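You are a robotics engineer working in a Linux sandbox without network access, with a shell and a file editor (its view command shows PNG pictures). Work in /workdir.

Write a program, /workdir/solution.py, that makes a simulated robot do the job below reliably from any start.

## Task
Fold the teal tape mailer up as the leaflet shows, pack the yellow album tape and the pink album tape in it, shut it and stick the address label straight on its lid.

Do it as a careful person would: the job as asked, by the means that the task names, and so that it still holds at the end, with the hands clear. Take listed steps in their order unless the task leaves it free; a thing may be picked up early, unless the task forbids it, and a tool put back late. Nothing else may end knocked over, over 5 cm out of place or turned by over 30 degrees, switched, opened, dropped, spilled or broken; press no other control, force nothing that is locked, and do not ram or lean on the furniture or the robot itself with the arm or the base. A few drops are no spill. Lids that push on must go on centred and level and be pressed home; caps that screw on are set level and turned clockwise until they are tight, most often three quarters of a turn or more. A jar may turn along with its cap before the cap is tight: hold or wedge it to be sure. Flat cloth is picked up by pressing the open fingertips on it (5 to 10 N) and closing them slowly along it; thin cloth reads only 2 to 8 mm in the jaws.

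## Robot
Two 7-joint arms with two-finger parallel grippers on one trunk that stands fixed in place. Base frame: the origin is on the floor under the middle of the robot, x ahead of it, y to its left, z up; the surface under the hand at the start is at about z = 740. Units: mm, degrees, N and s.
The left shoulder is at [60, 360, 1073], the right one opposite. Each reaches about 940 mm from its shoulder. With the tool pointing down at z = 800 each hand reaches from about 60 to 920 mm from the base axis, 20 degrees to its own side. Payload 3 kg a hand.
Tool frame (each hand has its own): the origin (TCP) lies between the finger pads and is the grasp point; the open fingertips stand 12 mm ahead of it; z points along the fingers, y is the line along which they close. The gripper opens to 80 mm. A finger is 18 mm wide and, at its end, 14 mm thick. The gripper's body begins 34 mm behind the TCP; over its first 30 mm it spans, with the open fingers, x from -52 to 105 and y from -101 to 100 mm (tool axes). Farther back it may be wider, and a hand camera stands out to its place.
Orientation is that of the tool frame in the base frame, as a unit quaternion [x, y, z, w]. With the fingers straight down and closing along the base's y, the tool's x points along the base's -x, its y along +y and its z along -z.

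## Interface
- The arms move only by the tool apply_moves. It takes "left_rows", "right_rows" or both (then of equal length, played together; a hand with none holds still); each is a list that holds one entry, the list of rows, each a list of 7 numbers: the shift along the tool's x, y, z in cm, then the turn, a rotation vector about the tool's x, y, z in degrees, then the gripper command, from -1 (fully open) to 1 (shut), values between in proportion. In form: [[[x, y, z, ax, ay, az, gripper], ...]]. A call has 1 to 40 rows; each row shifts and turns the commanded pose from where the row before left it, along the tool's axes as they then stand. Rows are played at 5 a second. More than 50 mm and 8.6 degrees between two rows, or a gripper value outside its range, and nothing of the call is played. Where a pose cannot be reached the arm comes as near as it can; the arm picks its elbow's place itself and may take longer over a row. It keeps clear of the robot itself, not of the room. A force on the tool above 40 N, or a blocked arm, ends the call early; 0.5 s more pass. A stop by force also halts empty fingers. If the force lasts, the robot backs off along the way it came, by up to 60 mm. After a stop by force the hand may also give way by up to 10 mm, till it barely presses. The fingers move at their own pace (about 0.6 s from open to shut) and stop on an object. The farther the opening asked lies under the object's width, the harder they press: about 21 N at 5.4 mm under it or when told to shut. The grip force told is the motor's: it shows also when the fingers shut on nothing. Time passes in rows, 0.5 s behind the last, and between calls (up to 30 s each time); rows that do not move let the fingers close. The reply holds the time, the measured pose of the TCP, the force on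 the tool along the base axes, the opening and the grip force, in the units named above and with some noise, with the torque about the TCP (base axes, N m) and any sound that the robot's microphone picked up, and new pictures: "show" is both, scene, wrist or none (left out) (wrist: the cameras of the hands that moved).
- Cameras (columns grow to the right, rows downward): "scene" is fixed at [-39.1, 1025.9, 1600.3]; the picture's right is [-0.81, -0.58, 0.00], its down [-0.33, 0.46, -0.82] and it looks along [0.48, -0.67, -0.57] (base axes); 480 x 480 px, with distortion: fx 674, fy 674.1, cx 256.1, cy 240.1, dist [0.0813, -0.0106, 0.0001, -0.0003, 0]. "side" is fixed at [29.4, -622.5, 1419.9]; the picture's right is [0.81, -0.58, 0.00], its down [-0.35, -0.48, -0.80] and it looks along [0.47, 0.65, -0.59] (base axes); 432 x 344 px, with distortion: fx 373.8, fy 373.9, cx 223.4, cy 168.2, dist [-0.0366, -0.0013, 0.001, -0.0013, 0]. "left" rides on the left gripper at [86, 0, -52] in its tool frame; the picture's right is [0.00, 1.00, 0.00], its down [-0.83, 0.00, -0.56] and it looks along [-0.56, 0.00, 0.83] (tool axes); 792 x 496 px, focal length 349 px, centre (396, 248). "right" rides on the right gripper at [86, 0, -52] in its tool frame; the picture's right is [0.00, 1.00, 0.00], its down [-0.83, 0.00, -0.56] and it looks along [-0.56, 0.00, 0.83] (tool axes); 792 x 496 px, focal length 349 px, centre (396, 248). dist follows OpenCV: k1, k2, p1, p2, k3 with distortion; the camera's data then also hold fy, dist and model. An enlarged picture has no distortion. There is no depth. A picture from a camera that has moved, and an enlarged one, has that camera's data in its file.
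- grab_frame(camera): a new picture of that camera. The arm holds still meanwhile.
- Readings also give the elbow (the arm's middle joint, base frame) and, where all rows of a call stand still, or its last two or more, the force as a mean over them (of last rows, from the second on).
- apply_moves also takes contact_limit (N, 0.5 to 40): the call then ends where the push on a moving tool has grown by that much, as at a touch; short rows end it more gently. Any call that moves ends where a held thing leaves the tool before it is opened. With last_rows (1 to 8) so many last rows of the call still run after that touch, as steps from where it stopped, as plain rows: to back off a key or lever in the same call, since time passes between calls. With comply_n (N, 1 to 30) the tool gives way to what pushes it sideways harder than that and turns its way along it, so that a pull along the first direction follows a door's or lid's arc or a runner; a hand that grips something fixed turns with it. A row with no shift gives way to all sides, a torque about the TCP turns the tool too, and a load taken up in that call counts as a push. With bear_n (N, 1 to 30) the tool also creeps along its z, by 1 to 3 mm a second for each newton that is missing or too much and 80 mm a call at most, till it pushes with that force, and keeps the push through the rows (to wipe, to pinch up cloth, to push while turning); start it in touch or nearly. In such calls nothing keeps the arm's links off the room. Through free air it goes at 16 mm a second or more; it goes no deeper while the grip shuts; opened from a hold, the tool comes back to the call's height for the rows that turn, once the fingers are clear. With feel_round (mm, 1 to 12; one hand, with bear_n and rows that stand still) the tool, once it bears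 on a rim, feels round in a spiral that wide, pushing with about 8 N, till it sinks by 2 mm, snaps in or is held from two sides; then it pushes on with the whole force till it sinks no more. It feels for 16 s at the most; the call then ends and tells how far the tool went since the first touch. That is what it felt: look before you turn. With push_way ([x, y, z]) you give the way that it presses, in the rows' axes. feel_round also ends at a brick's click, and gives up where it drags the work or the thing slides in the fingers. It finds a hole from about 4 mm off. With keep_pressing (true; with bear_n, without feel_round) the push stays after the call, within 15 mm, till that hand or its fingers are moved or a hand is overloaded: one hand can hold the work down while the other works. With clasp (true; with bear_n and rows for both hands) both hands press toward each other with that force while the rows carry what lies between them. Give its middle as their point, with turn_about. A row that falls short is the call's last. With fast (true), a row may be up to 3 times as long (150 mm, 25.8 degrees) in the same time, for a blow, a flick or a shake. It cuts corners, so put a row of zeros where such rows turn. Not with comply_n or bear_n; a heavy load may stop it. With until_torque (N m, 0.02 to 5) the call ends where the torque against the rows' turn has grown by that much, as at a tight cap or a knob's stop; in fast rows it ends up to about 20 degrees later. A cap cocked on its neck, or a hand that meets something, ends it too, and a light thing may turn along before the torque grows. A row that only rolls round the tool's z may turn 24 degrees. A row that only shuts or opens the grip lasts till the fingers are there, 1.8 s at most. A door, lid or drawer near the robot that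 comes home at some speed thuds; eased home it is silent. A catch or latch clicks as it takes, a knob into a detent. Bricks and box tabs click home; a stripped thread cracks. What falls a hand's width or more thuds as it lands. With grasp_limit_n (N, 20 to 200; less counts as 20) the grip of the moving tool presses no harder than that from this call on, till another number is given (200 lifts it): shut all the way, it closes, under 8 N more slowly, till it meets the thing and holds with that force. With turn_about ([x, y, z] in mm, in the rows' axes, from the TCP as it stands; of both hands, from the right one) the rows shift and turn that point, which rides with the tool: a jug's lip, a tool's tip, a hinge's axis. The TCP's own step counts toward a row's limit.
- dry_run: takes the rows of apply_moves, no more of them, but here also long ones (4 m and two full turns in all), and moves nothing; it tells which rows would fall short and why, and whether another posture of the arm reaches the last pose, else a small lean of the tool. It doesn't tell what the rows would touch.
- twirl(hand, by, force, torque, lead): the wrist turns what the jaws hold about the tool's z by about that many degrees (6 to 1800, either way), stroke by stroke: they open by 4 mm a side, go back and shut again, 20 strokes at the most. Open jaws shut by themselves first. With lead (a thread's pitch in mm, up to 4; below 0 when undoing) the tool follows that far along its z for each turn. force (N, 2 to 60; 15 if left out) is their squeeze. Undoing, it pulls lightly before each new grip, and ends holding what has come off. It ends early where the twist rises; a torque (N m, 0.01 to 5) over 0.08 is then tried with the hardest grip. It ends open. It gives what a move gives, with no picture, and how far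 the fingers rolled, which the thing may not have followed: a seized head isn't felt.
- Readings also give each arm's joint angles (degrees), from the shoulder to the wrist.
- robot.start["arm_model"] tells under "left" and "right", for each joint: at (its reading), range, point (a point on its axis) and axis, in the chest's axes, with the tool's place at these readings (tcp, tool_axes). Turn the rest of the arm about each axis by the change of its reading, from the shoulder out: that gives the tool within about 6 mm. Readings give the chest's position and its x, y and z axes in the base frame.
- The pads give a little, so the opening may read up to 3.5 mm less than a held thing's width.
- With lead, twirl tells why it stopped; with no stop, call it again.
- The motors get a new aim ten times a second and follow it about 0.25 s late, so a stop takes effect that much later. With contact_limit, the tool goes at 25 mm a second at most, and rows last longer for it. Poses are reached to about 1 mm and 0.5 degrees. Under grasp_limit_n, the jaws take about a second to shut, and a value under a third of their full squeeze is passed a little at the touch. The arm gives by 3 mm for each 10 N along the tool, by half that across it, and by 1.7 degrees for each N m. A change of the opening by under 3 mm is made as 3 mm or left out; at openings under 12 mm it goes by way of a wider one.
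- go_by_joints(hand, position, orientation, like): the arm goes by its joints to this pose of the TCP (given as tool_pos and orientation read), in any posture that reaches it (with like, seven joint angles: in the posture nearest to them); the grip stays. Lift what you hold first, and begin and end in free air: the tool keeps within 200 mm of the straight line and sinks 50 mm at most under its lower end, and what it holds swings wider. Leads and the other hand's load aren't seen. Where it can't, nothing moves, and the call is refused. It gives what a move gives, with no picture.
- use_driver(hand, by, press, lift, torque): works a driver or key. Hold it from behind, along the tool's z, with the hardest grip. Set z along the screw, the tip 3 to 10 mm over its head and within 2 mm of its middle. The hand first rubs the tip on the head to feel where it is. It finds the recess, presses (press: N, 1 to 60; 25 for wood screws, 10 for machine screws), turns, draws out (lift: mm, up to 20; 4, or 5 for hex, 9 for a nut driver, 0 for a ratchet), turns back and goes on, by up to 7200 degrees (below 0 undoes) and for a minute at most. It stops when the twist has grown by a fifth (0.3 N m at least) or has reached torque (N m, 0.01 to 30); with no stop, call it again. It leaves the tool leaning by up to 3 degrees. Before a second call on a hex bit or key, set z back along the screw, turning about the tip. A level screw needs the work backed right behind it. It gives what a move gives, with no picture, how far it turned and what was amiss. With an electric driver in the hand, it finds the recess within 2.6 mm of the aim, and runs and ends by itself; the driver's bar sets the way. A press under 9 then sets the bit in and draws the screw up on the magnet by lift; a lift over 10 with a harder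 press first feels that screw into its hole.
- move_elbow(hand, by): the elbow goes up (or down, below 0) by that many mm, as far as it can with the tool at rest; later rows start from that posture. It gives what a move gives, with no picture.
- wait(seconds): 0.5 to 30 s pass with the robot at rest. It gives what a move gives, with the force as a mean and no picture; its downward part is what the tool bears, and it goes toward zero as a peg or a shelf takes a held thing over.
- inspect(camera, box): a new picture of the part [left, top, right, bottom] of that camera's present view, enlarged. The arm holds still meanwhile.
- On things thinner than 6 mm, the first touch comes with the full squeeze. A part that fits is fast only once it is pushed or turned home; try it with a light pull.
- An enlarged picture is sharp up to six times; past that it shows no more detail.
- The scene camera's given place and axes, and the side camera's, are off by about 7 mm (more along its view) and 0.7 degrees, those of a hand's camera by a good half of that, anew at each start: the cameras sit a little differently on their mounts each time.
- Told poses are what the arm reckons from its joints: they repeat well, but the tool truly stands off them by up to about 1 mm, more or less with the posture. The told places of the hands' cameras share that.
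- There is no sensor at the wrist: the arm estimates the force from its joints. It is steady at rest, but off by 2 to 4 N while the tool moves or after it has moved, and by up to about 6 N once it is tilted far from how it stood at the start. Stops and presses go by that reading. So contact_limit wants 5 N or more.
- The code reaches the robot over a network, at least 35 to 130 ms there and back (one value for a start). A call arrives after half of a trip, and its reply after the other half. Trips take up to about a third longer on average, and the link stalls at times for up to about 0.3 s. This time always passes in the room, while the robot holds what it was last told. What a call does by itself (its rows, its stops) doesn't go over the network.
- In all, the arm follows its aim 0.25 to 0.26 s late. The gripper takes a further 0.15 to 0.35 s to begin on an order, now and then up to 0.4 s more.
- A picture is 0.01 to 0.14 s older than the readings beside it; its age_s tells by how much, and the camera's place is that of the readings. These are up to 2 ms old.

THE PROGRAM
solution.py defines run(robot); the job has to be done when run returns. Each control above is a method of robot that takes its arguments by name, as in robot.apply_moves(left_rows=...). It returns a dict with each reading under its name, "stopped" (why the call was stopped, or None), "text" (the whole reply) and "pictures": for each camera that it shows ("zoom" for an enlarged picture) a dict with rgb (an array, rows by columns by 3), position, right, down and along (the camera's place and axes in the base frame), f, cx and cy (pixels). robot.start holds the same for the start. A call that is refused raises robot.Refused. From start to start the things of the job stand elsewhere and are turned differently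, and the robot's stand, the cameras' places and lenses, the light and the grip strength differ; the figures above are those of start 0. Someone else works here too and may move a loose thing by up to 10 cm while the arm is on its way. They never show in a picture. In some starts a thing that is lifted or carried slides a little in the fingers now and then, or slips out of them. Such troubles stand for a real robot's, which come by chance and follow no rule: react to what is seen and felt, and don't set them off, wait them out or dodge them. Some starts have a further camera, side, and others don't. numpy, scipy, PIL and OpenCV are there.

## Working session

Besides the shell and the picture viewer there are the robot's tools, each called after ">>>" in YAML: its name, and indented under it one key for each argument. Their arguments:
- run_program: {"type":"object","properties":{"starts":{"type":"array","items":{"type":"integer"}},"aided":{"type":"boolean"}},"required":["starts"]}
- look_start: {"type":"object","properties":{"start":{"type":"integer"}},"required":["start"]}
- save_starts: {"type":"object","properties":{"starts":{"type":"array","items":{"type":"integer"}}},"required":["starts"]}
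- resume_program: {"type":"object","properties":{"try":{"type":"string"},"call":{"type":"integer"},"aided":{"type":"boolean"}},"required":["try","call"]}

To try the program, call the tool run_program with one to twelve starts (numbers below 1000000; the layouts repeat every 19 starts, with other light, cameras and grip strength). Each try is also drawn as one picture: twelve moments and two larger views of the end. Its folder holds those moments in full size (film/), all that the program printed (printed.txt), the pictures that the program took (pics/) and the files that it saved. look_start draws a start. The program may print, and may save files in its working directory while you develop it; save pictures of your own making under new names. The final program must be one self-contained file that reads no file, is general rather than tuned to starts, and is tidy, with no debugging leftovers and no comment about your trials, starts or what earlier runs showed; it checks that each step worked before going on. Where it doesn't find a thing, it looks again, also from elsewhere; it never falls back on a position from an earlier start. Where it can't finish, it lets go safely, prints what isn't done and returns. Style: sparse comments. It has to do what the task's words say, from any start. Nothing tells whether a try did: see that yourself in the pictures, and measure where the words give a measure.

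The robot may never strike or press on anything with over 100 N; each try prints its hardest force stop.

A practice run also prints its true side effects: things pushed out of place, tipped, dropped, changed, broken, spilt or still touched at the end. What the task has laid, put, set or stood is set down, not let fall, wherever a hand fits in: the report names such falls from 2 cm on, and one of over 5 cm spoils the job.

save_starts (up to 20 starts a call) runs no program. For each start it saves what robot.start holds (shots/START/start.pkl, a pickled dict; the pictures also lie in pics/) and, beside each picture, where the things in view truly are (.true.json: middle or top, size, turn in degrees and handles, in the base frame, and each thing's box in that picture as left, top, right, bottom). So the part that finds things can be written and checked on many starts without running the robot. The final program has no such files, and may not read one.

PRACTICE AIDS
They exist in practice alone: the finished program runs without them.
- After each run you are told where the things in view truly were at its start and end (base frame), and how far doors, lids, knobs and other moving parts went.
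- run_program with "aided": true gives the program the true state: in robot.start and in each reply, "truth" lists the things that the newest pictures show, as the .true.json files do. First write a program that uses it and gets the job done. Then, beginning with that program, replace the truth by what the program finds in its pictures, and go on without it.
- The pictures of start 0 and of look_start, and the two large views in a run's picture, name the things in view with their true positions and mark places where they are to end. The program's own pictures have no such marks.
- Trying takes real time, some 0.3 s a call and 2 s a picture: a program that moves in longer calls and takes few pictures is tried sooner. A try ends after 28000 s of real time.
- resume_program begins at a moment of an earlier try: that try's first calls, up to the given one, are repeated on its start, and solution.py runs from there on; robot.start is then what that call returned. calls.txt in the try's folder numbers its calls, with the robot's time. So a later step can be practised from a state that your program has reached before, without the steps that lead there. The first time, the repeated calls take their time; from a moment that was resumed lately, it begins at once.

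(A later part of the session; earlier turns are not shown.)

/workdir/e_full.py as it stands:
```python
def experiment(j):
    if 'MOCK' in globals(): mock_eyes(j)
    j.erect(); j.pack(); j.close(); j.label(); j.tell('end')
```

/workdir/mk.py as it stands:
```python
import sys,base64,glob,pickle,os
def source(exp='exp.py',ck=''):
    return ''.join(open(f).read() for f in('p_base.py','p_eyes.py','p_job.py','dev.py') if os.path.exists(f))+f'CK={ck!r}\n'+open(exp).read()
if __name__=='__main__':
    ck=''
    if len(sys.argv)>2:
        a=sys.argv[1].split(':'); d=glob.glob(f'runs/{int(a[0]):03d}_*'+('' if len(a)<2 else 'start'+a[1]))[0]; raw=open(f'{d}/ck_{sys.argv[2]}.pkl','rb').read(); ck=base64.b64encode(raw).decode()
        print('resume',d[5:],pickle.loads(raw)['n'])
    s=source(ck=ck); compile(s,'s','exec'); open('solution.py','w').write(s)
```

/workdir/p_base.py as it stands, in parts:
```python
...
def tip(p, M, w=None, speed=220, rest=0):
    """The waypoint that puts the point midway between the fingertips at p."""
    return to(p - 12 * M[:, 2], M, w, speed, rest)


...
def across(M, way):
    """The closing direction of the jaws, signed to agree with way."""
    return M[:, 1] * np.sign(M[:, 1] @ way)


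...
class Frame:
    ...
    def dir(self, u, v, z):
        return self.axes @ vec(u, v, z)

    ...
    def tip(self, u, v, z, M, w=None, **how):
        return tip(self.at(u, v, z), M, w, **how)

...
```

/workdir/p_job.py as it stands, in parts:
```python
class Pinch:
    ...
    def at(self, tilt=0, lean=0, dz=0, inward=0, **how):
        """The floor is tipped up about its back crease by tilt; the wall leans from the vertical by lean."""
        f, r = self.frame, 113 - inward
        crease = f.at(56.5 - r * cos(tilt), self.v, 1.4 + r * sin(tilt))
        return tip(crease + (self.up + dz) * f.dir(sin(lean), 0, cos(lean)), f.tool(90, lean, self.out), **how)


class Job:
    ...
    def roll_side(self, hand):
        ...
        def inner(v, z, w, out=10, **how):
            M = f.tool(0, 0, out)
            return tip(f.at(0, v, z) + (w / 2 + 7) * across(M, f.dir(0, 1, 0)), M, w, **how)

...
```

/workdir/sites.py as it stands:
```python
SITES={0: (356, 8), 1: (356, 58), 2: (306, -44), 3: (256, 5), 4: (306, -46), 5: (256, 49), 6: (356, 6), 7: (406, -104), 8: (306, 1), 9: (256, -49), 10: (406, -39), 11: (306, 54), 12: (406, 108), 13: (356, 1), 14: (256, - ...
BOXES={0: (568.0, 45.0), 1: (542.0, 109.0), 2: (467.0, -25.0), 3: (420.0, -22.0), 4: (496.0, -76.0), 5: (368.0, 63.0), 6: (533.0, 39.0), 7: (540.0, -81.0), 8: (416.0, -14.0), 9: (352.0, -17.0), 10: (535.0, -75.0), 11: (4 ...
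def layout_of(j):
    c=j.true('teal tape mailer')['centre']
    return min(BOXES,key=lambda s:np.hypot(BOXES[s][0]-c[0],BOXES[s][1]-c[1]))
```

```bash
cd /workdir; python3 - <<'E'
s=open('p_job.py').read()
s=s.replace("return tip(f.at(0, v, z) + (w / 2 + 7) * across(M, f.dir(0, 1, 0)), M, w, **how)","return tip(f.at(-np.clip(z / 10 - 2, 0, 8), v, z) + (w / 2 + 7) * across(M, f.dir(0, 1, 0)), M, w, **how)")
open('p_job.py','w').write(s)
E
cat sites.py e_full.py > exp.py; python3 mk.py; time LIM=4 JL=1 python3 mock.py exp.py | cut -c1-250
```

```text
hold L[-2,86,61,47,-48,96,37]
push R[-24,76,68,119,-88,64,3]
shove R[-27,67,76,125,-90,67,8]
hop R[-28,68,67,128,-103,62,14]
scoop R[-32,57,76,132,-111,65,20]
pinch L[-2,86,61,47,-48,96,37] R[-30,58,73,132,-114,66,23]
stood L[-2,86,61,47,-48,96,37] R[-29,74,70,115,-83,66,-7]
slid R[-39,68,73,139,-88,63,6]
lid L[-16,76,61,83,-62,69,45]
T100 R[-43,59,83,134,-95,64,5]
off R[-43,59,83,134,-95,64,5]
T138 R[-25,77,77,89,-57,89,-31]
turned R[-38,67,72,139,-87,61,6]
be L[-66,87,64,136,-111,32,20]
be1 L[-67,85,62,144,-122,33,32]
be140 L[-57,83,71,138,-107,51,84]
bef L[-67,80,78,145,-89,56,75]
take L[-59,82,66,147,-109,49,0]
handed L[-59,82,65,149,-120,49,6]
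slid' L[-59,82,66,146,-117,48,3]
be' R[-57,79,62,130,-106,24,23]
be1' R[-59,79,62,139,-119,27,36]
be140' R[-50,76,69,132,-102,44,84]
bef' R[-60,74,77,140,-84,50,74]
fe R[-51,76,69,137,-94,46,84]
fef R[-60,73,76,140,-83,49,74]
tilt R[-59,57,87,147,-80,71,61] L[-57,85,80,132,-67,64,-19]
l100 R[-55,74,80,133,-84,51,50]
flat R[-72,61,94,146,-69,68,61] L[-57,80,66,145,-116,46,3]
u97 R[-37,55,86,119,-60,71,75] L[-57,80,66,145,-114,46,2]
lean7 L[-57,82,68,140,-91,49,-11]
square L[-57,82,68,140,-91,49,-11]
r90 R[-59,64,81,141,-76,55,76]
hooked R[-34,64,68,127,-81,63,86]
sq R[-42,67,68,131,-85,53,83]
sq0 R[-38,65,68,130,-83,58,84]
press R[-38,65,67,129,-84,59,85]
take' R[-52,75,67,142,-103,39,1]
handed' R[-52,75,67,142,-103,39,1]
fe' L[-54,77,69,139,-94,47,83]
fef' L[-63,74,77,141,-83,50,73]
tilt' L[-63,56,87,152,-87,68,65] R[-49,84,79,123,-50,65,-23]
l100' L[-59,70,81,138,-90,51,53]
flat' L[-75,60,95,147,-69,68,59] R[-50,73,66,141,-101,37,1]
r90' L[-62,65,82,142,-77,56,75]
hooked' L[-37,64,69,129,-82,63,85]
sq' L[-45,68,68,133,-86,53,82]
sq0' L[-41,66,69,131,-84,59,83]
press' L[-41,65,67,131,-85,59,84]
slid'' R[-44,75,67,140,-103,39,8]
tape R[-92,79,81,147,-92,76,10]
in R[-18,67,71,129,-117,75,29]
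out R[-79,64,116,134,-37,99,62]
tape' R[-91,81,81,138,-91,77,2]
in' R[-15,62,71,133,-121,79,36]
out' R[-79,64,116,134,-37,99,62]
take'' L[-67,85,70,151,-104,53,-7]
wpinch R[-58,88,83,133,-86,59,-16]
w90 R[-41,77,87,139,-109,82,101]
wpre R[-58,88,86,132,-85,64,-18]
wing R[-58,97,69,133,-80,23,-33]
wsq R[-58,97,69,133,-80,23,-33]
woff R[-68,61,99,144,-61,57,-8]
slid''' L[-59,85,70,146,-103,53,-2]
lean R[-63,83,62,141,-91,25,-23]
wpinch' L[-67,85,83,138,-82,58,-23]
w90' L[-52,75,88,146,-109,79,98]
wpre' L[-68,86,85,136,-82,64,-24]
wing' L[-69,97,69,138,-74,27,-42]
wsq' L[-69,97,69,138,-74,27,-42]
woff' L[-79,61,101,148,-58,58,-15]
tuck L[-40,49,84,123,-57,65,-17]
bent L[-40,47,83,124,-55,63,-17]
palm L[-37,48,77,130,-61,56,-11]
creased L[-47,45,95,128,-50,67,-16]
c48 L[-23,20,62,143,-70,30,61]
c68 L[-8,22,54,145,-106,42,98]
shut L[-24,39,61,138,-56,39,29]
skewl0 L[-117,86,88,166,-116,69,-30]
lab L[-110,83,72,160,-132,63,-25]
labup L[-114,80,75,164,-130,62,-25]
labpinch L[-114,80,75,164,-130,61,-24]
peeled L[-115,81,101,162,-102,67,-31]
hanging L[3,15,47,139,-98,42,43] R[-23,87,103,92,-64,109,-99]
laid L[8,27,44,139,-109,51,53]
labhold R[-24,89,81,98,-60,97,-104]
away L[9,22,48,143,-104,50,53]
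stuck L[2,27,41,133,-35,31,71]
hold L[-13,83,64,65,-55,95,32]
push R[-8,75,66,110,-83,63,18]
shove R[-10,64,72,114,-84,68,23]
hop R[-10,66,64,119,-94,64,30]
scoop R[-12,52,70,122,-98,71,33]
pinch L[-13,83,64,65,-55,95,32] R[-9,54,67,122,-101,71,36]
stood L[-13,83,64,65,-55,95,32] R[-16,72,68,111,-79,64,10]
slid R[-29,66,71,132,-84,60,8]
lid L[-25,77,64,88,-66,71,44]
T100 R[-33,56,79,128,-92,62,8]
off R[-33,56,79,128,-92,62,8]
T138 R[-17,76,75,82,-55,88,-31]
turned R[-28,65,70,132,-83,59,8]
be L[-76,90,64,140,-107,35,10]
be1 L[-78,85,60,148,-117,33,21]
be140 L[-66,83,71,142,-107,51,77]
bef L[-76,80,78,148,-87,56,69]
take L[-70,83,65,151,-109,50,-8]
handed L[-71,82,64,154,-120,49,-3]
slid' L[-69,83,65,150,-117,48,-5]
be' R[-45,73,59,125,-108,18,34]
be1' R[-47,75,61,133,-122,24,48]
be140' R[-39,71,67,127,-99,40,89]
bef' R[-50,69,74,136,-81,45,79]
fe R[-40,72,67,132,-90,41,89]
fef R[-50,68,74,136,-81,44,79]
tilt R[-48,53,84,142,-75,68,64] L[-65,84,81,136,-66,66,-24]
l100 R[-45,69,78,128,-82,47,53]
flat R[-62,55,92,142,-66,64,65] L[-68,81,64,150,-115,46,-5]
u97 R[-27,53,81,113,-57,70,76] L[-68,81,65,149,-113,47,-6]
lean7 L[-66,82,67,144,-90,51,-17]
square L[-66,82,67,144,-90,51,-17]
r90 R[-48,59,78,136,-73,51,79]
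hooked R[-24,62,65,121,-75,60,87]
sq R[-32,64,65,126,-80,49,86]
sq0 R[-28,62,65,124,-78,55,86]
press R[-27,62,63,124,-79,56,86]
take' R[-40,72,66,136,-101,36,7]
handed' R[-40,72,66,136,-102,36,7]
fe' L[-63,76,69,143,-94,47,77]
fef' L[-72,73,77,144,-82,51,66]
tilt' L[-74,56,88,157,-89,67,60] R[-41,84,78,119,-49,62,-21]
l100' L[-68,70,82,142,-89,51,47]
flat' L[-85,60,96,150,-69,68,53] R[-39,70,64,136,-99,33,7]
r90' L[-71,64,83,146,-76,55,69]
hooked' L[-45,63,69,134,-83,62,82]
sq' L[-53,66,68,137,-87,53,78]
sq0' L[-50,64,69,136,-85,57,80]
press' L[-49,64,67,136,-86,58,80]
slid'' R[-33,71,65,134,-100,35,12]
tape R[-85,84,81,139,-92,80,-84]
in R[-8,65,68,121,-113,73,29]
out R[-70,63,114,131,-36,96,67]
tape' R[-72,84,81,130,-91,79,-81]
in' R[-6,61,68,125,-117,78,36]
out' R[-70,63,114,131,-36,96,67]
take'' L[-78,85,69,155,-103,55,-15]
wpinch R[-49,87,83,129,-87,58,-12]
w90 R[-32,76,86,132,-107,83,103]
wpre R[-50,88,86,128,-86,64,-14]
wing R[-49,96,70,127,-85,20,-26]
wsq R[-49,96,70,127,-85,20,-26]
woff R[-58,60,96,139,-62,57,-3]
slid''' L[-62,86,70,148,-103,54,-4]
lean R[-61,83,62,140,-93,25,-20]
wpinch' L[-69,85,83,138,-82,58,-24]
w90' L[-55,76,88,147,-109,79,97]
wpre' L[-69,86,86,137,-82,64,-25]
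wing' L[-71,97,69,138,-73,28,-44]
wsq' L[-71,97,69,138,-73,28,-44]
woff' L[-82,62,102,149,-58,58,-17]
tuck L[-42,49,84,125,-56,64,-17]
bent L[-42,47,83,126,-55,62,-18]
palm L[-39,47,78,131,-61,55,-12]
creased L[-50,45,96,129,-49,67,-17]
c48 L[-25,19,62,145,-70,28,60]
c68 L[-10,21,54,146,-108,41,99]
shut L[-26,38,61,139,-55,38,28]
skewl0 L[-99,83,89,149,-116,71,-20]
lab L[-95,84,76,145,-127,66,-16]
labup L[-97,82,78,148,-125,66,-15]
labpinch L[-98,82,78,149,-126,66,-15]
peeled L[-98,80,97,146,-106,72,-23]
hanging L[1,14,48,141,-99,41,44] R[-15,86,102,84,-65,109,-99]
laid L[7,26,45,140,-110,50,54]
labhold R[-22,89,81,96,-60,97,-103]
away L[7,21,48,144,-105,49,54]
stuck L[1,25,41,135,-34,30,70]
hold L[-4,83,64,69,-51,89,46]
push R[-31,68,67,139,-92,59,24]
shove R[-36,58,80,144,-90,64,28]
hop R[-33,60,68,147,-104,61,36]
scoop R[-42,46,85,151,-104,68,38]
pinch L[-4,83,64,69,-51,89,46] R[-37,47,80,151,-108,69,42]
stood L[-4,83,64,69,-51,89,46] R[-41,65,70,139,-86,58,12]
slid R[-47,63,72,145,-87,58,2]
lid L[-9,80,63,74,-63,73,46]
T100 R[-53,54,84,140,-95,58,3]
off R[-53,54,84,140,-95,58,3]
T138 R[-32,72,75,95,-54,86,-35]
turned R[-46,61,71,145,-86,56,2]
be L[-57,87,65,132,-114,32,29]
be1 L[-57,85,63,140,-125,34,41]
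be140 L[-47,84,72,133,-108,52,89]
bef L[-57,81,78,140,-90,56,82]
take L[-49,82,67,142,-109,49,6]
handed L[-48,81,67,144,-119,49,12]
slid' L[-48,81,67,141,-117,48,9]
be' R[-63,75,60,134,-100,20,14]
be1' R[-67,75,60,142,-115,23,28]
be140' R[-56,70,67,136,-99,38,79]
bef' R[-68,68,76,144,-79,45,67]
fe R[-58,70,67,142,-90,41,78]
fef R[-68,67,76,144,-79,45,67]
tilt R[-70,51,89,152,-79,64,55] L[-48,85,80,128,-68,62,-15]
l100 R[-63,69,79,137,-79,47,43]
flat R[-83,55,96,149,-66,63,53] L[-47,79,66,140,-115,46,9]
u97 R[-47,47,86,126,-54,64,69] L[-47,79,67,140,-113,46,8]
lean7 L[-47,83,68,135,-91,48,-5]
square L[-47,83,68,135,-91,48,-5]
r90 R[-67,57,81,145,-72,49,69]
hooked R[-40,57,65,133,-78,56,82]
sq R[-48,60,65,136,-82,46,79]
sq0 R[-44,58,65,135,-80,51,80]
press R[-43,58,64,135,-82,52,81]
take' R[-59,70,65,146,-101,34,-5]
handed' R[-59,70,65,146,-101,34,-5]
fe' L[-44,77,70,134,-94,46,88]
fef' L[-54,74,76,137,-84,49,78]
tilt' L[-51,56,85,147,-85,70,70] R[-56,79,78,127,-46,65,-29]
l100' L[-50,70,80,133,-90,52,58]
flat' L[-65,60,93,143,-69,68,65] R[-58,68,64,146,-99,32,-5]
r90' L[-52,65,81,137,-77,56,80]
hooked' L[-28,66,68,123,-80,65,87]
sq' L[-36,69,68,128,-85,55,86]
sq0' L[-33,67,68,126,-82,60,86]
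press' L[-32,67,67,125,-83,61,87]
slid'' R[-52,70,65,145,-101,34,3]
tape R[-91,84,81,136,-92,80,-55]
in R[-27,64,72,137,-120,72,29]
out R[-87,66,118,135,-37,102,57]
tape' R[-103,84,81,148,-94,80,-56]
in' R[-24,59,71,141,-124,76,37]
out' R[-87,66,118,135,-37,102,57]hold L[-15,79,64,90,-49,79,59]
push R[-33,69,68,146,-96,60,21]
shove R[-40,60,82,151,-93,65,24]
hop R[-37,61,69,153,-110,62,31]
scoop R[-47,50,89,158,-110,68,34]
pinch L[-15,79,64,90,-49,79,59] R[-43,50,83,158,-114,69,38]
stood L[-15,79,64,90,-49,79,59] R[-43,65,72,144,-89,59,8]
slid R[-39,66,72,141,-87,61,8]
lid L[-18,76,62,87,-64,69,48]
T100 R[-44,56,84,137,-94,63,7]
off R[-44,56,84,137,-94,63,7]
T138 R[-28,75,77,94,-56,87,-30]
turned R[-38,64,72,141,-87,59,8]
be L[-67,88,64,139,-114,34,22]
be1 L[-68,85,61,147,-125,34,34]
be140 L[-58,84,71,140,-110,53,86]
bef L[-68,81,78,148,-91,56,78]
take L[-59,82,66,149,-112,49,3]
handed L[-59,82,65,151,-122,50,9]
be' R[-58,75,60,136,-114,21,33]
be1' R[-61,77,61,144,-126,27,44]
be140' R[-52,74,69,139,-106,44,90]
bef' R[-64,71,77,147,-86,48,79]
fe R[-52,74,68,144,-98,45,90]
fef R[-63,71,76,147,-86,47,79]
tilt R[-63,55,90,154,-79,69,64] L[-59,84,80,139,-70,62,-15]
l100 R[-58,71,80,140,-86,49,54]
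flat R[-77,59,98,153,-68,66,63] L[-58,80,65,151,-121,48,9]
u97 R[-41,50,89,127,-57,67,78] L[-58,80,65,151,-119,48,8]
lean7 L[-58,82,66,146,-96,48,-5]
square L[-58,82,66,146,-96,48,-5]
r90 R[-62,60,83,148,-77,52,80]
hooked R[-35,61,68,134,-81,60,90]
sq R[-43,64,67,138,-87,50,89]
sq0 R[-39,62,68,136,-84,55,89]
press R[-39,62,66,136,-85,56,90]
take' R[-52,71,65,147,-108,37,9]
handed' R[-52,71,65,147,-108,37,9]
fe' L[-56,79,69,145,-100,49,89]
fef' L[-66,75,77,148,-88,51,78]
tilt' L[-65,58,90,158,-88,71,70] R[-53,81,78,131,-50,60,-21]
l100' L[-62,71,83,145,-93,53,58]
flat' L[-79,62,98,154,-70,69,63] R[-50,69,64,147,-106,34,9]
r90' L[-65,65,84,148,-80,56,80]
hooked' L[-38,65,70,135,-84,64,90]
sq' L[-47,68,69,139,-90,54,88]
sq0' L[-43,66,70,137,-87,59,89]
press' L[-42,66,68,137,-88,60,89]
slid' R[-43,71,66,142,-104,36,11]
tape R[-97,81,81,158,-96,78,-20]
in R[-18,65,71,132,-117,75,31]
out R[-79,64,116,134,-37,99,62]
tape' R[-89,82,81,147,-93,79,-24]
in' R[-15,61,71,135,-120,80,38]
out' R[-79,64,116,134,-37,99,62]
take'' L[-68,84,69,153,-106,54,-4]
wpinch R[-60,87,83,137,-87,59,-15]
w90 R[-42,78,88,142,-109,84,103]
wpre R[-60,88,86,136,-86,64,-16]
wing R[-60,96,68,135,-83,22,-31]
wsq R[-60,96,68,135,-83,22,-31]
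woff R[-70,62,100,147,-61,58,-6]
slid'' L[-59,85,70,149,-105,53,1]
lean R[-65,83,61,144,-95,26,-20]
wpinch' L[-68,85,83,141,-84,58,-21]
w90' L[-52,76,88,148,-109,81,100]
wpre' L[-69,87,85,139,-83,64,-22]
wing' L[-69,96,68,140,-77,26,-40]
wsq' L[-69,96,68,140,-77,26,-40]
woff' L[-81,63,103,151,-59,58,-13]
tuck L[-41,49,85,126,-57,64,-14]
bent L[-41,47,85,127,-56,62,-15]
palm L[-38,48,78,132,-62,56,-9]
creased L[-48,46,97,130,-50,67,-14]
c48 L[-23,19,64,145,-70,30,63]
c68 L[-8,21,55,147,-105,43,100]
shut L[-24,38,62,140,-56,38,32]
skewl15 L[-144,91,82,169,-76,64,-109]
lab L[-137,86,65,165,-91,53,-109]
labup L[-141,82,69,168,-85,52,-113]
labpinch L[-142,81,68,168,-85,52,-114]
peeled L[-139,87,97,168,-61,61,-106]
hanging L[-4,13,51,143,-123,31,62] R[-25,87,103,97,-63,109,-97]
laid L[0,26,48,144,-131,43,67]
labhold R[-26,88,81,102,-60,95,-102]
away L[1,20,52,147,-127,43,69]
stuck L[1,26,43,135,-37,30,74]
hold L[-1,84,63,62,-45,85,55]
push R[-50,75,69,145,-98,66,-1]
shove R[-56,69,82,151,-99,68,2]
hop R[-57,70,69,152,-116,64,6]
scoop R[-64,64,84,156,-123,66,11]
pinch L[-1,84,63,62,-45,85,55] R[-62,65,80,157,-127,66,14]
stood L[-1,84,63,62,-45,85,55] R[-54,73,73,139,-91,67,-13]
slid R[-51,73,75,145,-92,67,2]
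lid L[-8,79,60,74,-60,71,45]
T100 R[-54,66,87,140,-100,68,1]
off R[-54,66,87,140,-100,68,1]
T138 R[-34,79,80,95,-61,91,-32]
turned R[-50,71,74,145,-92,66,2]
be L[-55,84,64,132,-114,30,30]
be1 L[-56,84,63,140,-125,33,42]
be140 L[-47,83,72,133,-107,51,89]
bef L[-57,80,78,140,-90,55,82]
take L[-48,82,67,141,-109,48,7]
handed L[-48,81,67,143,-119,49,13]
slid' L[-47,81,67,140,-117,48,9]
be' R[-69,86,64,135,-103,31,11]
be1' R[-72,84,61,143,-114,30,22]
be140' R[-61,80,71,137,-103,48,77]
bef' R[-71,78,78,143,-85,54,68]
fe R[-62,80,70,142,-95,50,78]
fef R[-71,77,78,143,-84,54,68]
tilt R[-71,61,89,152,-84,73,56] L[-48,85,80,128,-68,62,-15]
l100 R[-64,78,82,137,-85,55,44]
flat R[-82,65,96,149,-72,72,55] L[-46,79,66,140,-115,46,10]
u97 R[-47,57,90,125,-62,71,73] L[-46,79,67,140,-113,46,9]
lean7 L[-47,82,68,135,-91,48,-5]
square L[-47,82,68,135,-91,48,-5]
r90 R[-69,68,83,145,-79,59,71]
hooked R[-45,67,71,133,-85,66,83]
sq R[-53,71,70,136,-89,56,79]
sq0 R[-49,68,70,135,-87,61,81]
press R[-49,68,69,134,-88,62,81]
take' R[-64,79,67,147,-103,43,-7]
handed' R[-64,79,67,147,-103,43,-7]
fe' L[-44,77,69,134,-94,46,88]
fef' L[-54,74,76,137,-84,49,79]
tilt' L[-51,56,84,146,-84,70,70] R[-58,85,79,126,-51,69,-26]
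l100' L[-50,70,80,133,-90,52,58]
flat' L[-64,60,93,143,-69,68,65] R[-62,76,66,146,-101,40,-7]
r90' L[-52,65,80,137,-77,56,80]
hooked' L[-28,66,68,123,-80,65,87]
sq' L[-36,69,68,127,-85,54,86]
sq0' L[-33,67,68,125,-82,60,86]
press' L[-32,67,67,125,-83,61,87]
slid'' R[-56,77,67,146,-104,42,0]
tape R[-91,77,80,147,-91,74,63]
in R[-29,68,73,137,-122,76,27]
out R[-87,66,118,135,-37,102,56]
tape' R[-102,79,81,148,-92,75,53]
in' R[-26,63,73,141,-126,80,35]
out' R[-87,66,118,135,-37,102,56]
take'' L[-56,84,71,145,-104,52,1]
wpinch R[-67,88,83,138,-84,61,-22]
w90 R[-52,78,88,146,-110,81,97]
wpre R[-67,88,86,136,-83,65,-23]
wing R[-68,97,69,137,-75,27,-42]
wsq R[-68,97,69,137,-75,27,-42]
woff R[-79,62,101,148,-59,58,-15]
slid''' L[-48,84,71,141,-103,52,4]
lean R[-74,83,62,145,-86,29,-33]
wpinch' L[-58,84,82,134,-84,57,-17]
w90' L[-41,74,87,139,-107,80,102]
wpre' L[-59,86,85,133,-84,63,-18]
wing' L[-59,97,69,133,-80,23,-34]
wsq' L[-59,97,69,133,-80,23,-34]
woff' L[-69,61,99,144,-60,57,-9]
tuck L[-30,53,81,116,-58,68,-13]
bent L[-30,51,80,117,-57,66,-13]
palm L[-28,53,75,123,-62,60,-7]
creased L[-35,48,90,120,-52,70,-12]
c48 L[-15,28,61,135,-72,38,64]
c68 L[-1,28,52,138,-102,47,95]
shut L[-17,45,61,130,-57,44,34]
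skewr0 R[21,59,64,91,-88,73,16]
lab R[24,66,58,89,-94,68,19]
labup R[23,64,60,91,-93,70,20]
labpinch R[23,64,60,91,-93,70,21]
peeled R[19,56,67,89,-85,76,11]
hanging R[-7,6,49,148,-106,33,48] L[-17,86,102,86,-65,109,-99]
laid R[-3,20,47,148,-117,46,58]
labhold L[-11,90,82,85,-59,97,-103]
away R[-3,14,51,152,-112,44,59]
stuck R[-3,18,39,144,-29,24,61]
hold L[-32,74,65,111,-53,73,61]
push R[-13,67,66,138,-91,57,30]
shove R[-18,56,79,143,-87,63,33]
hop R[-15,57,68,146,-101,61,42]
scoop R[-23,43,84,149,-99,68,43]
pinch L[-32,74,65,111,-53,73,61] R[-18,44,79,149,-102,69,47]
stood L[-32,74,65,111,-53,73,61] R[-25,63,70,139,-85,57,19]
slid R[-29,63,70,136,-83,57,10]
lid L[-25,75,63,92,-65,69,47]
T100 R[-34,51,79,132,-90,60,10]
off R[-34,51,79,132,-90,60,10]
T138 R[-20,73,74,89,-53,85,-29]
turned R[-29,61,69,136,-82,56,10]
be L[-76,89,63,142,-110,35,13]
be1 L[-78,85,59,150,-121,34,24]
be140 L[-66,84,71,144,-109,53,80]
bef L[-76,80,78,151,-89,57,72]
< truncated lines 424-1255 >
...56,52,63,146,-83,39,76]
sq0 R[-53,49,64,145,-81,44,78]
press R[-51,50,62,144,-83,45,79]
take' R[-70,64,63,155,-102,30,-9]
handed' R[-70,64,62,155,-103,30,-9]
slid'' R[-74,63,61,162,-113,31,0]
fe' L[-35,77,70,139,-102,47,106]
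fef' L[-47,73,77,144,-92,48,96]
tilt' L[-40,56,87,151,-81,72,84] R[-73,71,77,147,-45,58,-32]
l100' L[-43,67,81,140,-94,52,74]
flat' L[-59,60,97,151,-69,68,79] R[-71,59,60,161,-112,27,1]
r90' L[-45,63,82,144,-81,54,96]
hooked' L[-20,65,69,128,-80,64,100]
sq' L[-28,67,68,133,-88,53,101]
sq0' L[-24,66,69,131,-84,59,100]
press' L[-24,66,67,131,-84,60,100]
slid''' R[-52,69,64,153,-111,35,15]
tape R[-114,83,81,154,-95,80,-95]
in R[-19,50,69,142,-112,66,41]
out R[-95,67,119,136,-39,105,50]
tape' R[-129,83,81,159,-96,80,-105]
in' R[-12,42,67,145,-113,68,50]
out' R[-95,67,119,136,-39,105,50]
take'' L[-59,84,68,155,-112,54,9]
wpinch R[-72,87,82,148,-88,59,-15]
w90 R[-51,81,90,154,-110,88,104]
wpre R[-73,88,85,147,-86,64,-17]
wing R[-72,95,64,146,-87,23,-32]
wsq R[-72,95,64,146,-87,23,-32]
woff R[-84,67,107,158,-61,60,-8]
slid'''' L[-49,85,70,149,-110,54,13]
lean R[-81,84,58,155,-99,30,-26]
wpinch' L[-63,85,82,145,-89,57,-10]
w90' L[-42,79,89,148,-109,88,108]
wpre' L[-64,88,85,144,-88,64,-11]
wing' L[-62,95,65,142,-94,20,-21]
wsq' L[-62,95,65,142,-94,20,-21]
woff' L[-74,65,104,154,-63,59,-1]
tuck L[-34,52,87,127,-59,66,-5]
bent L[-34,50,86,127,-58,65,-5]
palm L[-31,51,80,132,-64,58,1]
creased L[-40,49,97,130,-53,70,-4]
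c48 L[-16,23,67,143,-70,37,71]
c68 L[2,24,57,144,-98,50,101]
shut L[-16,42,63,138,-60,41,42]
skewr0 R[23,49,64,108,-87,63,16]
lab R[28,57,57,105,-95,60,20]
labup R[27,55,59,107,-93,61,21]
labpinch R[27,55,58,108,-93,61,22]
peeled R[20,46,68,105,-81,65,10]
hanging R[-11,-5,62,156,-98,29,52] L[-13,87,103,92,-64,105,-90]
laid R[-6,18,59,155,-112,51,62]
labhold L[-16,89,81,100,-59,91,-95]
away R[-6,10,65,158,-104,47,63]
stuck R[8,10,35,154,-19,18,60]
hold L[-30,77,64,99,-50,76,61]
push R[-24,73,69,134,-92,63,9]
shove R[-29,65,79,140,-93,66,14]
hop R[-29,66,69,142,-107,62,20]
scoop R[-35,55,82,146,-113,67,25]
pinch L[-30,77,64,99,-50,76,61] R[-32,56,78,146,-116,67,28]
stood L[-30,77,64,99,-50,76,61] R[-31,71,71,131,-86,64,-2]
slid R[-31,69,73,135,-87,63,10]
lid L[-25,75,63,93,-65,69,46]
T100 R[-35,59,82,131,-94,66,9]
off R[-35,59,82,131,-94,66,9]
T138 R[-21,78,78,88,-57,88,-28]
turned R[-30,68,72,135,-86,62,10]
be L[-77,89,63,142,-110,36,12]
be1 L[-79,85,59,150,-120,34,23]
be140 L[-67,84,71,144,-109,52,80]
bef L[-77,80,78,151,-89,57,71]
take L[-70,82,64,154,-111,50,-5]
handed L[-71,82,63,156,-122,50,0]
be' R[-50,76,61,132,-117,23,40]
be1' R[-52,78,62,141,-128,30,51]
be140' R[-44,76,70,134,-106,46,94]
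bef' R[-55,74,77,142,-88,49,85]
fe R[-44,77,69,139,-98,46,94]
fef R[-55,73,76,142,-88,48,85]
tilt R[-52,57,88,148,-78,72,69] L[-68,84,80,143,-69,64,-20]
l100 R[-49,73,80,135,-87,51,59]
flat R[-66,61,96,149,-69,68,70] L[-70,80,63,155,-121,48,0]
u97 R[-31,55,86,120,-60,71,82] L[-70,80,63,155,-119,48,0]
lean7 L[-68,82,66,150,-95,50,-12]
square L[-68,82,66,150,-95,50,-12]
r90 R[-53,64,82,143,-79,54,85]
hooked R[-28,65,69,128,-81,63,93]
sq R[-36,67,68,133,-87,53,92]
sq0 R[-32,66,68,131,-84,58,92]
press R[-32,66,67,131,-84,59,92]
take' R[-43,74,67,142,-108,39,14]
handed' R[-43,74,66,142,-108,39,14]
fe' L[-65,78,69,149,-99,49,82]
fef' L[-76,75,78,151,-86,52,71]
tilt' L[-77,58,92,163,-90,69,64] R[-45,84,78,127,-53,60,-17]
l100' L[-71,71,83,149,-92,52,52]
flat' L[-89,62,100,157,-70,69,56] R[-41,71,65,142,-106,36,14]
r90' L[-74,64,85,152,-79,55,73]
hooked' L[-47,63,70,140,-86,62,87]
sq' L[-55,66,69,143,-91,53,84]
sq0' L[-52,64,70,142,-88,58,85]
press' L[-51,64,68,142,-89,58,86]
slid' R[-35,73,66,137,-104,38,15]
tape R[-83,80,81,151,-93,77,-14]
in R[-9,66,70,124,-114,75,31]
out R[-71,63,114,131,-36,97,67]
tape' R[-89,79,80,162,-96,76,-9]
in' R[-6,61,69,128,-117,80,38]
out' R[-71,63,114,131,-36,97,67]
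take'' L[-79,85,68,157,-105,55,-13]
wpinch R[-51,87,83,132,-88,58,-10]
w90 R[-33,77,87,135,-107,84,105]
wpre R[-52,88,86,132,-87,64,-12]
wing R[-51,96,69,130,-89,19,-23]
wsq R[-51,96,69,130,-89,19,-23]
woff R[-60,61,98,142,-63,58,-1]
slid'' L[-67,85,69,152,-105,54,-4]
lean R[-59,83,62,141,-99,25,-13]
wpinch' L[-74,85,83,143,-82,59,-25]
w90' L[-59,77,89,152,-110,80,97]
wpre' L[-75,87,86,141,-82,65,-26]
wing' L[-76,96,68,143,-73,29,-45]
wsq' L[-76,96,68,143,-73,29,-45]
woff' L[-88,63,104,153,-58,59,-18]
tuck L[-48,47,88,130,-56,63,-17]
bent L[-48,45,87,131,-54,60,-18]
palm L[-44,45,80,137,-61,53,-12]
creased L[-57,44,100,134,-49,66,-17]
c48 L[-28,13,65,150,-68,23,60]
c68 L[-14,18,57,151,-109,40,102]
shut L[-29,35,62,144,-55,35,28]
skewr20 R[36,68,61,75,-97,61,24]
lab R[39,75,57,71,-102,56,27]
labup R[39,73,58,73,-101,58,28]
labpinch R[39,73,57,73,-101,58,28]
peeled R[34,64,64,74,-93,64,19]
hanging R[-5,14,51,142,-133,29,69] L[-34,88,104,104,-62,110,-98]
laid R[-1,27,48,143,-139,42,72]
laid L[9,27,44,138,-108,51,52]
labhold R[-25,89,81,99,-60,97,-104]
away L[10,23,47,142,-103,51,53]
stuck L[3,27,41,132,-36,31,72]
hold L[2,83,65,72,-54,92,40]
push R[-22,59,64,142,-89,50,49]
shove R[-29,47,79,147,-81,59,49]
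hop R[-21,49,66,149,-95,57,60]
scoop R[-33,32,88,153,-85,67,56]
pinch L[2,83,65,72,-54,92,40] R[-25,34,80,152,-88,67,60]
stood L[2,83,65,72,-54,92,40] R[-38,54,68,148,-85,49,37]
slid R[-53,51,70,152,-85,47,0]
lid L[-3,82,64,70,-64,74,49]
T100 R[-63,43,85,147,-92,46,1]
off R[-63,43,85,147,-92,46,1]
T138 R[-39,64,71,105,-49,80,-39]
turned R[-52,48,69,152,-84,44,-1]
be L[-49,87,66,131,-119,33,38]
be1 L[-49,85,65,138,-128,36,51]
be140 L[-40,84,73,130,-109,54,94]
bef L[-49,81,78,138,-92,56,88]
take L[-39,82,68,138,-110,49,13]
handed L[-38,81,68,140,-120,50,20]
slid' L[-38,81,68,139,-119,50,19]
be' R[-67,65,55,141,-98,11,12]
be1' R[-73,67,56,148,-117,16,27]
be140' R[-61,58,63,144,-99,27,80]
bef' R[-78,55,75,153,-72,35,60]
fe R[-63,57,63,150,-88,29,76]
fef R[-77,55,75,153,-72,34,60]
tilt R[-87,41,96,162,-76,54,49] L[-42,86,80,128,-71,59,-8]
l100 R[-72,57,79,146,-73,37,38]
flat R[-101,47,104,158,-60,56,44] L[-37,78,67,139,-117,47,19]
u97 R[-64,30,94,138,-40,52,59] L[-37,78,67,139,-115,47,18]
lean7 L[-39,82,68,134,-94,46,4]
square L[-39,82,68,134,-94,46,4]
r90 R[-79,40,84,155,-61,35,58]
hooked R[-40,40,59,143,-72,40,79]
sq R[-48,43,58,146,-76,30,75]
sq0 R[-45,41,58,145,-74,35,77]
press R[-43,41,56,144,-77,36,78]
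take' R[-64,57,60,154,-102,23,-5]
handed' R[-64,57,60,154,-102,23,-4]
slid'' R[-65,57,60,155,-104,23,-3]
fe' L[-37,79,70,134,-99,48,98]
fef' L[-48,75,77,138,-89,50,88]
tilt' L[-42,58,85,146,-83,73,78] R[-66,69,76,138,-40,59,-36]
l100' L[-43,70,81,135,-93,54,67]
flat' L[-58,62,94,145,-70,70,74] R[-61,53,58,154,-101,18,-2]
r90' L[-45,67,81,138,-80,57,89]
hooked' L[-22,68,69,122,-81,66,94]
sq' L[-30,71,69,128,-87,56,94]
sq0' L[-26,69,69,126,-84,61,94]
press' L[-26,69,68,126,-84,62,94]
slid''' R[-53,56,60,150,-100,21,4]
tape R[-129,80,80,165,-97,78,33]
in R[-36,66,74,145,-123,75,29]
out R[-94,67,118,136,-39,104,51]
tape' R[-135,82,81,159,-96,79,22]
in' R[-32,59,74,149,-127,78,37]
out' R[-94,67,118,136,-39,104,51]
take'' L[-48,84,71,143,-106,52,8]
wpinch R[-75,88,83,143,-84,62,-25]
w90 R[-61,80,89,153,-112,82,95]
wpre R[-76,87,86,142,-82,65,-27]
wing R[-77,97,68,143,-73,30,-46]
wsq R[-77,97,68,143,-73,30,-46]
woff R[-89,64,105,153,-58,60,-19]
lean R[-75,81,61,148,-88,27,-31]
wpinch' L[-59,84,82,137,-85,56,-15]
w90' L[-42,75,87,142,-108,82,103]
wpre' L[-60,87,85,136,-85,63,-16]
wing' L[-60,96,68,136,-83,22,-31]
wsq' L[-60,96,68,136,-83,22,-31]
woff' L[-70,62,100,147,-61,58,-6]
tuck L[-31,52,83,119,-58,67,-11]
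bent L[-31,51,82,120,-57,66,-11]
palm L[-29,52,76,125,-63,60,-5]
creased L[-37,48,92,123,-52,70,-10]
c48 L[-15,27,63,138,-72,38,66]
c68 L[0,27,54,140,-101,48,97]
shut L[-17,44,61,133,-58,43,36]
skewr0 R[23,55,61,93,-81,78,29]
lab R[25,62,56,91,-87,73,32]
labup R[25,60,57,92,-85,75,33]
labpinch R[26,60,57,92,-85,75,33]
peeled R[20,51,65,92,-77,80,24]
hanging R[-8,3,52,150,-104,33,50] L[-11,86,102,83,-65,108,-96]
laid R[-3,19,50,150,-115,47,59]
labhold L[-13,90,82,90,-59,96,-101]
away R[-3,12,54,154,-110,45,60]
stuck R[-1,16,39,147,-27,23,61]
hold L[-14,79,64,86,-48,79,59]
push R[-38,71,68,146,-97,62,14]
shove R[-45,63,83,152,-96,66,17]
hop R[-43,64,69,154,-112,63,24]
scoop R[-53,55,88,158,-115,68,27]
pinch L[-14,79,64,86,-48,79,59] R[-49,55,83,158,-119,69,31]
stood L[-14,79,64,86,-48,79,59] R[-47,68,72,143,-90,62,1]
slid R[-39,69,73,138,-88,63,6]
lid L[-17,77,62,83,-63,70,45]
T100 R[-43,60,83,134,-96,65,5]
off R[-43,60,83,134,-96,65,5]
T138 R[-25,77,78,89,-57,89,-31]
turned R[-38,68,72,138,-87,62,6]
be L[-66,87,64,136,-111,33,19]
be1 L[-68,85,62,144,-121,33,32]
be140 L[-57,83,71,138,-107,51,83]
bef L[-67,80,78,145,-89,56,75]
take L[-60,83,66,147,-109,49,0]
handed L[-60,82,65,149,-120,49,5]
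slid' L[-59,82,66,146,-117,48,2]
be' R[-57,80,62,130,-106,25,23]
be1' R[-59,80,62,139,-119,28,36]
be140' R[-50,77,70,132,-102,45,84]
bef' R[-60,75,77,140,-84,51,75]
fe R[-51,77,70,137,-94,47,84]
fef R[-60,74,77,140,-84,50,75]
tilt R[-59,58,87,147,-80,72,61] L[-57,85,80,132,-67,64,-19]
l100 R[-55,75,80,132,-85,52,50]
flat R[-71,62,94,145,-70,69,61] L[-58,80,66,145,-116,46,3]
u97 R[-37,56,86,119,-60,71,76] L[-58,80,66,145,-114,46,2]
lean7 L[-57,82,68,140,-91,49,-11]
square L[-57,82,68,140,-91,49,-11]
r90 R[-58,65,81,140,-77,56,77]
hooked R[-34,65,69,127,-81,64,86]
sq R[-42,69,68,131,-86,54,83]
sq0 R[-39,66,69,129,-84,59,85]
press R[-38,66,67,129,-84,60,85]
take' R[-52,76,67,142,-103,40,1]
handed' R[-52,76,67,142,-104,40,1]
fe' L[-54,77,69,139,-94,47,83]
fef' L[-64,74,77,141,-83,50,72]
tilt' L[-63,56,87,152,-87,68,65] R[-49,85,79,123,-51,66,-23]
l100' L[-60,70,81,138,-90,51,53]
flat' L[-75,60,95,147,-69,68,59] R[-50,74,66,141,-101,37,1]
r90' L[-62,65,82,142,-77,56,74]
hooked' L[-37,64,69,129,-82,63,85]
sq' L[-45,68,68,133,-86,53,82]
sq0' L[-42,66,69,132,-84,59,83]
press' L[-41,65,67,131,-85,59,84]
slid'' R[-44,75,67,140,-103,39,8]
tape R[-75,83,81,124,-89,78,-21]
in R[-18,67,71,129,-117,75,29]
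out R[-78,64,116,134,-36,99,62]
tape' R[-80,81,81,136,-90,77,-14]
in' R[-15,62,71,133,-121,79,36]
out' R[-78,64,116,134,-36,99,62]
take'' L[-68,85,69,151,-104,53,-7]
wpinch R[-57,88,83,133,-86,59,-16]
w90 R[-41,77,87,139,-108,82,101]
wpre R[-58,88,86,132,-85,64,-18]
wing R[-58,97,69,132,-80,23,-33]
wsq R[-58,97,69,132,-80,23,-33]
woff R[-68,61,99,143,-61,57,-8]
slid''' L[-59,85,70,147,-103,53,-2]
lean R[-63,83,62,141,-92,25,-22]
wpinch' L[-67,85,83,138,-82,58,-23]
w90' L[-53,75,88,146,-109,79,98]
wpre' L[-68,86,85,136,-82,64,-24]
wing' L[-69,97,69,138,-74,27,-43]
wsq' L[-69,97,69,138,-74,27,-43]
woff' L[-80,61,101,148,-58,58,-16]
tuck L[-40,49,84,124,-57,65,-17]
bent L[-40,47,83,125,-55,63,-17]
palm L[-37,48,77,130,-61,56,-11]
creased L[-48,45,95,128,-50,67,-16]
c48 L[-23,20,62,143,-70,30,61]
c68 L[-9,22,54,145,-107,42,98]
shut L[-24,39,61,138,-56,39,29]
skewl0 L[-118,88,84,165,-109,60,-61]
lab L[-111,86,69,159,-125,52,-56]
labup L[-115,81,72,162,-122,49,-56]
labpinch L[-115,80,71,163,-122,49,-56]
peeled L[-115,80,98,162,-94,56,-59]
hanging L[3,15,48,140,-99,42,43] R[-23,86,103,92,-64,109,-99]
laid L[8,27,44,139,-109,50,53]
labhold R[-23,89,81,97,-60,97,-103]
away L[8,22,48,143,-104,50,54]
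stuck L[2,26,41,134,-35,31,71]

labhold L[-27,88,81,103,-60,95,-102]
away R[-1,21,52,147,-135,41,74]
stuck R[2,27,43,134,-37,31,75]
hold L[-22,80,64,84,-49,81,57]
push R[-30,76,69,132,-93,65,2]
shove R[-34,68,79,138,-95,67,7]
hop R[-35,69,69,140,-109,63,11]
scoop R[-41,60,81,144,-116,66,17]
pinch L[-22,80,64,84,-49,81,57] R[-38,61,77,144,-120,66,20]
stood L[-22,80,64,84,-49,81,57] R[-35,73,72,127,-87,66,-9]
slid R[-31,73,73,133,-88,66,8]
lid L[-24,76,63,88,-65,70,44]
T100 R[-34,62,82,128,-96,69,7]
off R[-34,62,82,128,-96,69,7]
T138 R[-18,80,79,82,-59,91,-29]
turned R[-31,71,73,133,-87,65,8]
be L[-75,89,64,139,-107,35,10]
be1 L[-77,85,60,148,-117,33,22]
be140 L[-65,83,71,141,-107,51,78]
bef L[-75,80,78,148,-87,56,69]
take L[-69,83,65,151,-109,50,-7]
handed L[-70,82,64,153,-120,49,-2]
slid' L[-69,82,65,150,-117,48,-5]
be' R[-50,81,63,127,-109,26,29]
be1' R[-52,82,63,135,-121,30,42]
be140' R[-43,80,71,128,-103,48,87]
bef' R[-53,78,77,136,-87,53,80]
fe R[-44,80,71,133,-95,49,88]
fef R[-53,77,77,136,-86,52,80]
tilt R[-50,61,86,142,-80,75,65] L[-64,84,81,136,-66,66,-24]
l100 R[-47,77,81,128,-87,54,54]
flat R[-62,64,93,142,-71,72,67] L[-68,81,65,149,-115,46,-5]
u97 R[-29,60,85,112,-63,75,79] L[-68,81,65,149,-113,46,-5]
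lean7 L[-66,82,67,144,-90,51,-17]
square L[-66,82,67,144,-90,51,-17]
r90 R[-51,69,81,136,-79,59,81]
hooked R[-28,69,70,121,-82,67,88]
sq R[-36,72,69,126,-87,57,86]
sq0 R[-32,70,70,124,-84,63,87]
press R[-32,70,68,124,-85,63,87]
take' R[-44,79,68,137,-104,42,5]
handed' R[-44,79,68,137,-104,42,5]
fe' L[-62,76,69,143,-94,47,77]
fef' L[-72,73,77,144,-82,51,66]
tilt' L[-74,56,88,156,-89,67,60] R[-42,87,79,118,-52,65,-20]
l100' L[-68,70,82,142,-89,51,48]
flat' L[-84,60,96,149,-69,68,53] R[-42,74,66,136,-101,37,6]
r90' L[-70,64,83,145,-76,55,69]
hooked' L[-45,63,69,134,-83,62,82]
sq' L[-53,66,68,137,-87,53,78]
sq0' L[-49,64,69,136,-85,57,80]
press' L[-48,64,67,135,-86,58,80]
slid'' R[-36,76,67,135,-102,39,11]
tape R[-78,75,80,147,-90,72,41]
in R[-10,67,69,122,-115,75,29]
out R[-70,63,114,131,-36,96,67]
tape' R[-85,77,80,143,-90,73,31]
in' R[-7,63,69,126,-118,79,36]
out' R[-70,63,114,131,-36,96,67]
take'' L[-78,85,69,154,-103,55,-14]
wpinch R[-50,87,83,129,-87,58,-12]
w90 R[-32,76,86,132,-107,83,103]
wpre R[-51,88,86,128,-86,64,-14]
wing R[-50,96,70,128,-85,20,-26]
wsq R[-50,96,70,128,-85,20,-26]
woff R[-58,60,96,139,-62,57,-3]
slid''' L[-62,86,70,148,-103,54,-4]
lean R[-61,83,62,140,-93,25,-20]
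wpinch' L[-69,85,83,138,-82,58,-24]
w90' L[-55,76,88,147,-109,79,97]
wpre' L[-69,86,86,137,-82,64,-25]
wing' L[-71,97,69,138,-73,28,-44]
wsq' L[-71,97,69,138,-73,28,-44]
woff' L[-82,62,102,149,-58,58,-17]
tuck L[-42,49,84,125,-56,64,-17]
bent L[-42,47,83,126,-55,62,-18]
palm L[-39,47,78,131,-61,55,-12]
creased L[-50,45,96,129,-49,67,-17]
c48 L[-25,19,62,145,-70,28,60]
c68 L[-10,21,54,146,-108,41,99]
shut L[-25,38,61,139,-55,38,28]
skewl0 L[-133,88,84,172,-113,63,-53]
lab L[-125,84,67,165,-131,55,-47]
labup L[-129,79,71,169,-128,52,-47]
labpinch L[-130,78,70,169,-128,51,-46]
peeled L[-130,79,101,168,-96,57,-51]
hanging L[1,14,48,141,-99,41,44] R[-15,86,102,85,-65,109,-99]
laid L[7,26,45,140,-110,50,54]
labhold R[-22,89,81,96,-60,97,-103]
away L[7,21,48,144,-105,49,54]
stuck L[1,25,41,135,-34,30,70]
in | R:lid body [19x 0]
out | R:lid body [19x 0]
skew | l0  [11x 0]; l15  [3]; r0  [4 5 9 14 15]; r20  [8 16]
lab | nearL  [0:4 13:-6 17:-32]
skewl15 | L j2 [3]
be | L:labelfe cam [5:1]
off | R:pickup body [7:3]
wing | R j2 [7:2 10:2 12:3]
wing' | L j2 [7:4 10:4 12:4]
T138 | R:pickup l6 [8:4]
skewl0 | nearL  [13:3 17:-23]
labup | nearL  [13:1 17:-25]
labpinch | nearL  [13:-3 17:-28]
peeled | nearL  [13:-3 17:-28]
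turned | nearR  [15:-4]
be1 | L:labelfe l5p [15:3]
be' | R:picksup body [15]
be1' | R:picksup body [15:2]
end | Jr:pickup l6 [15]
real	0m50.943s
user	1m35.728s
sys	0m0.183s
```

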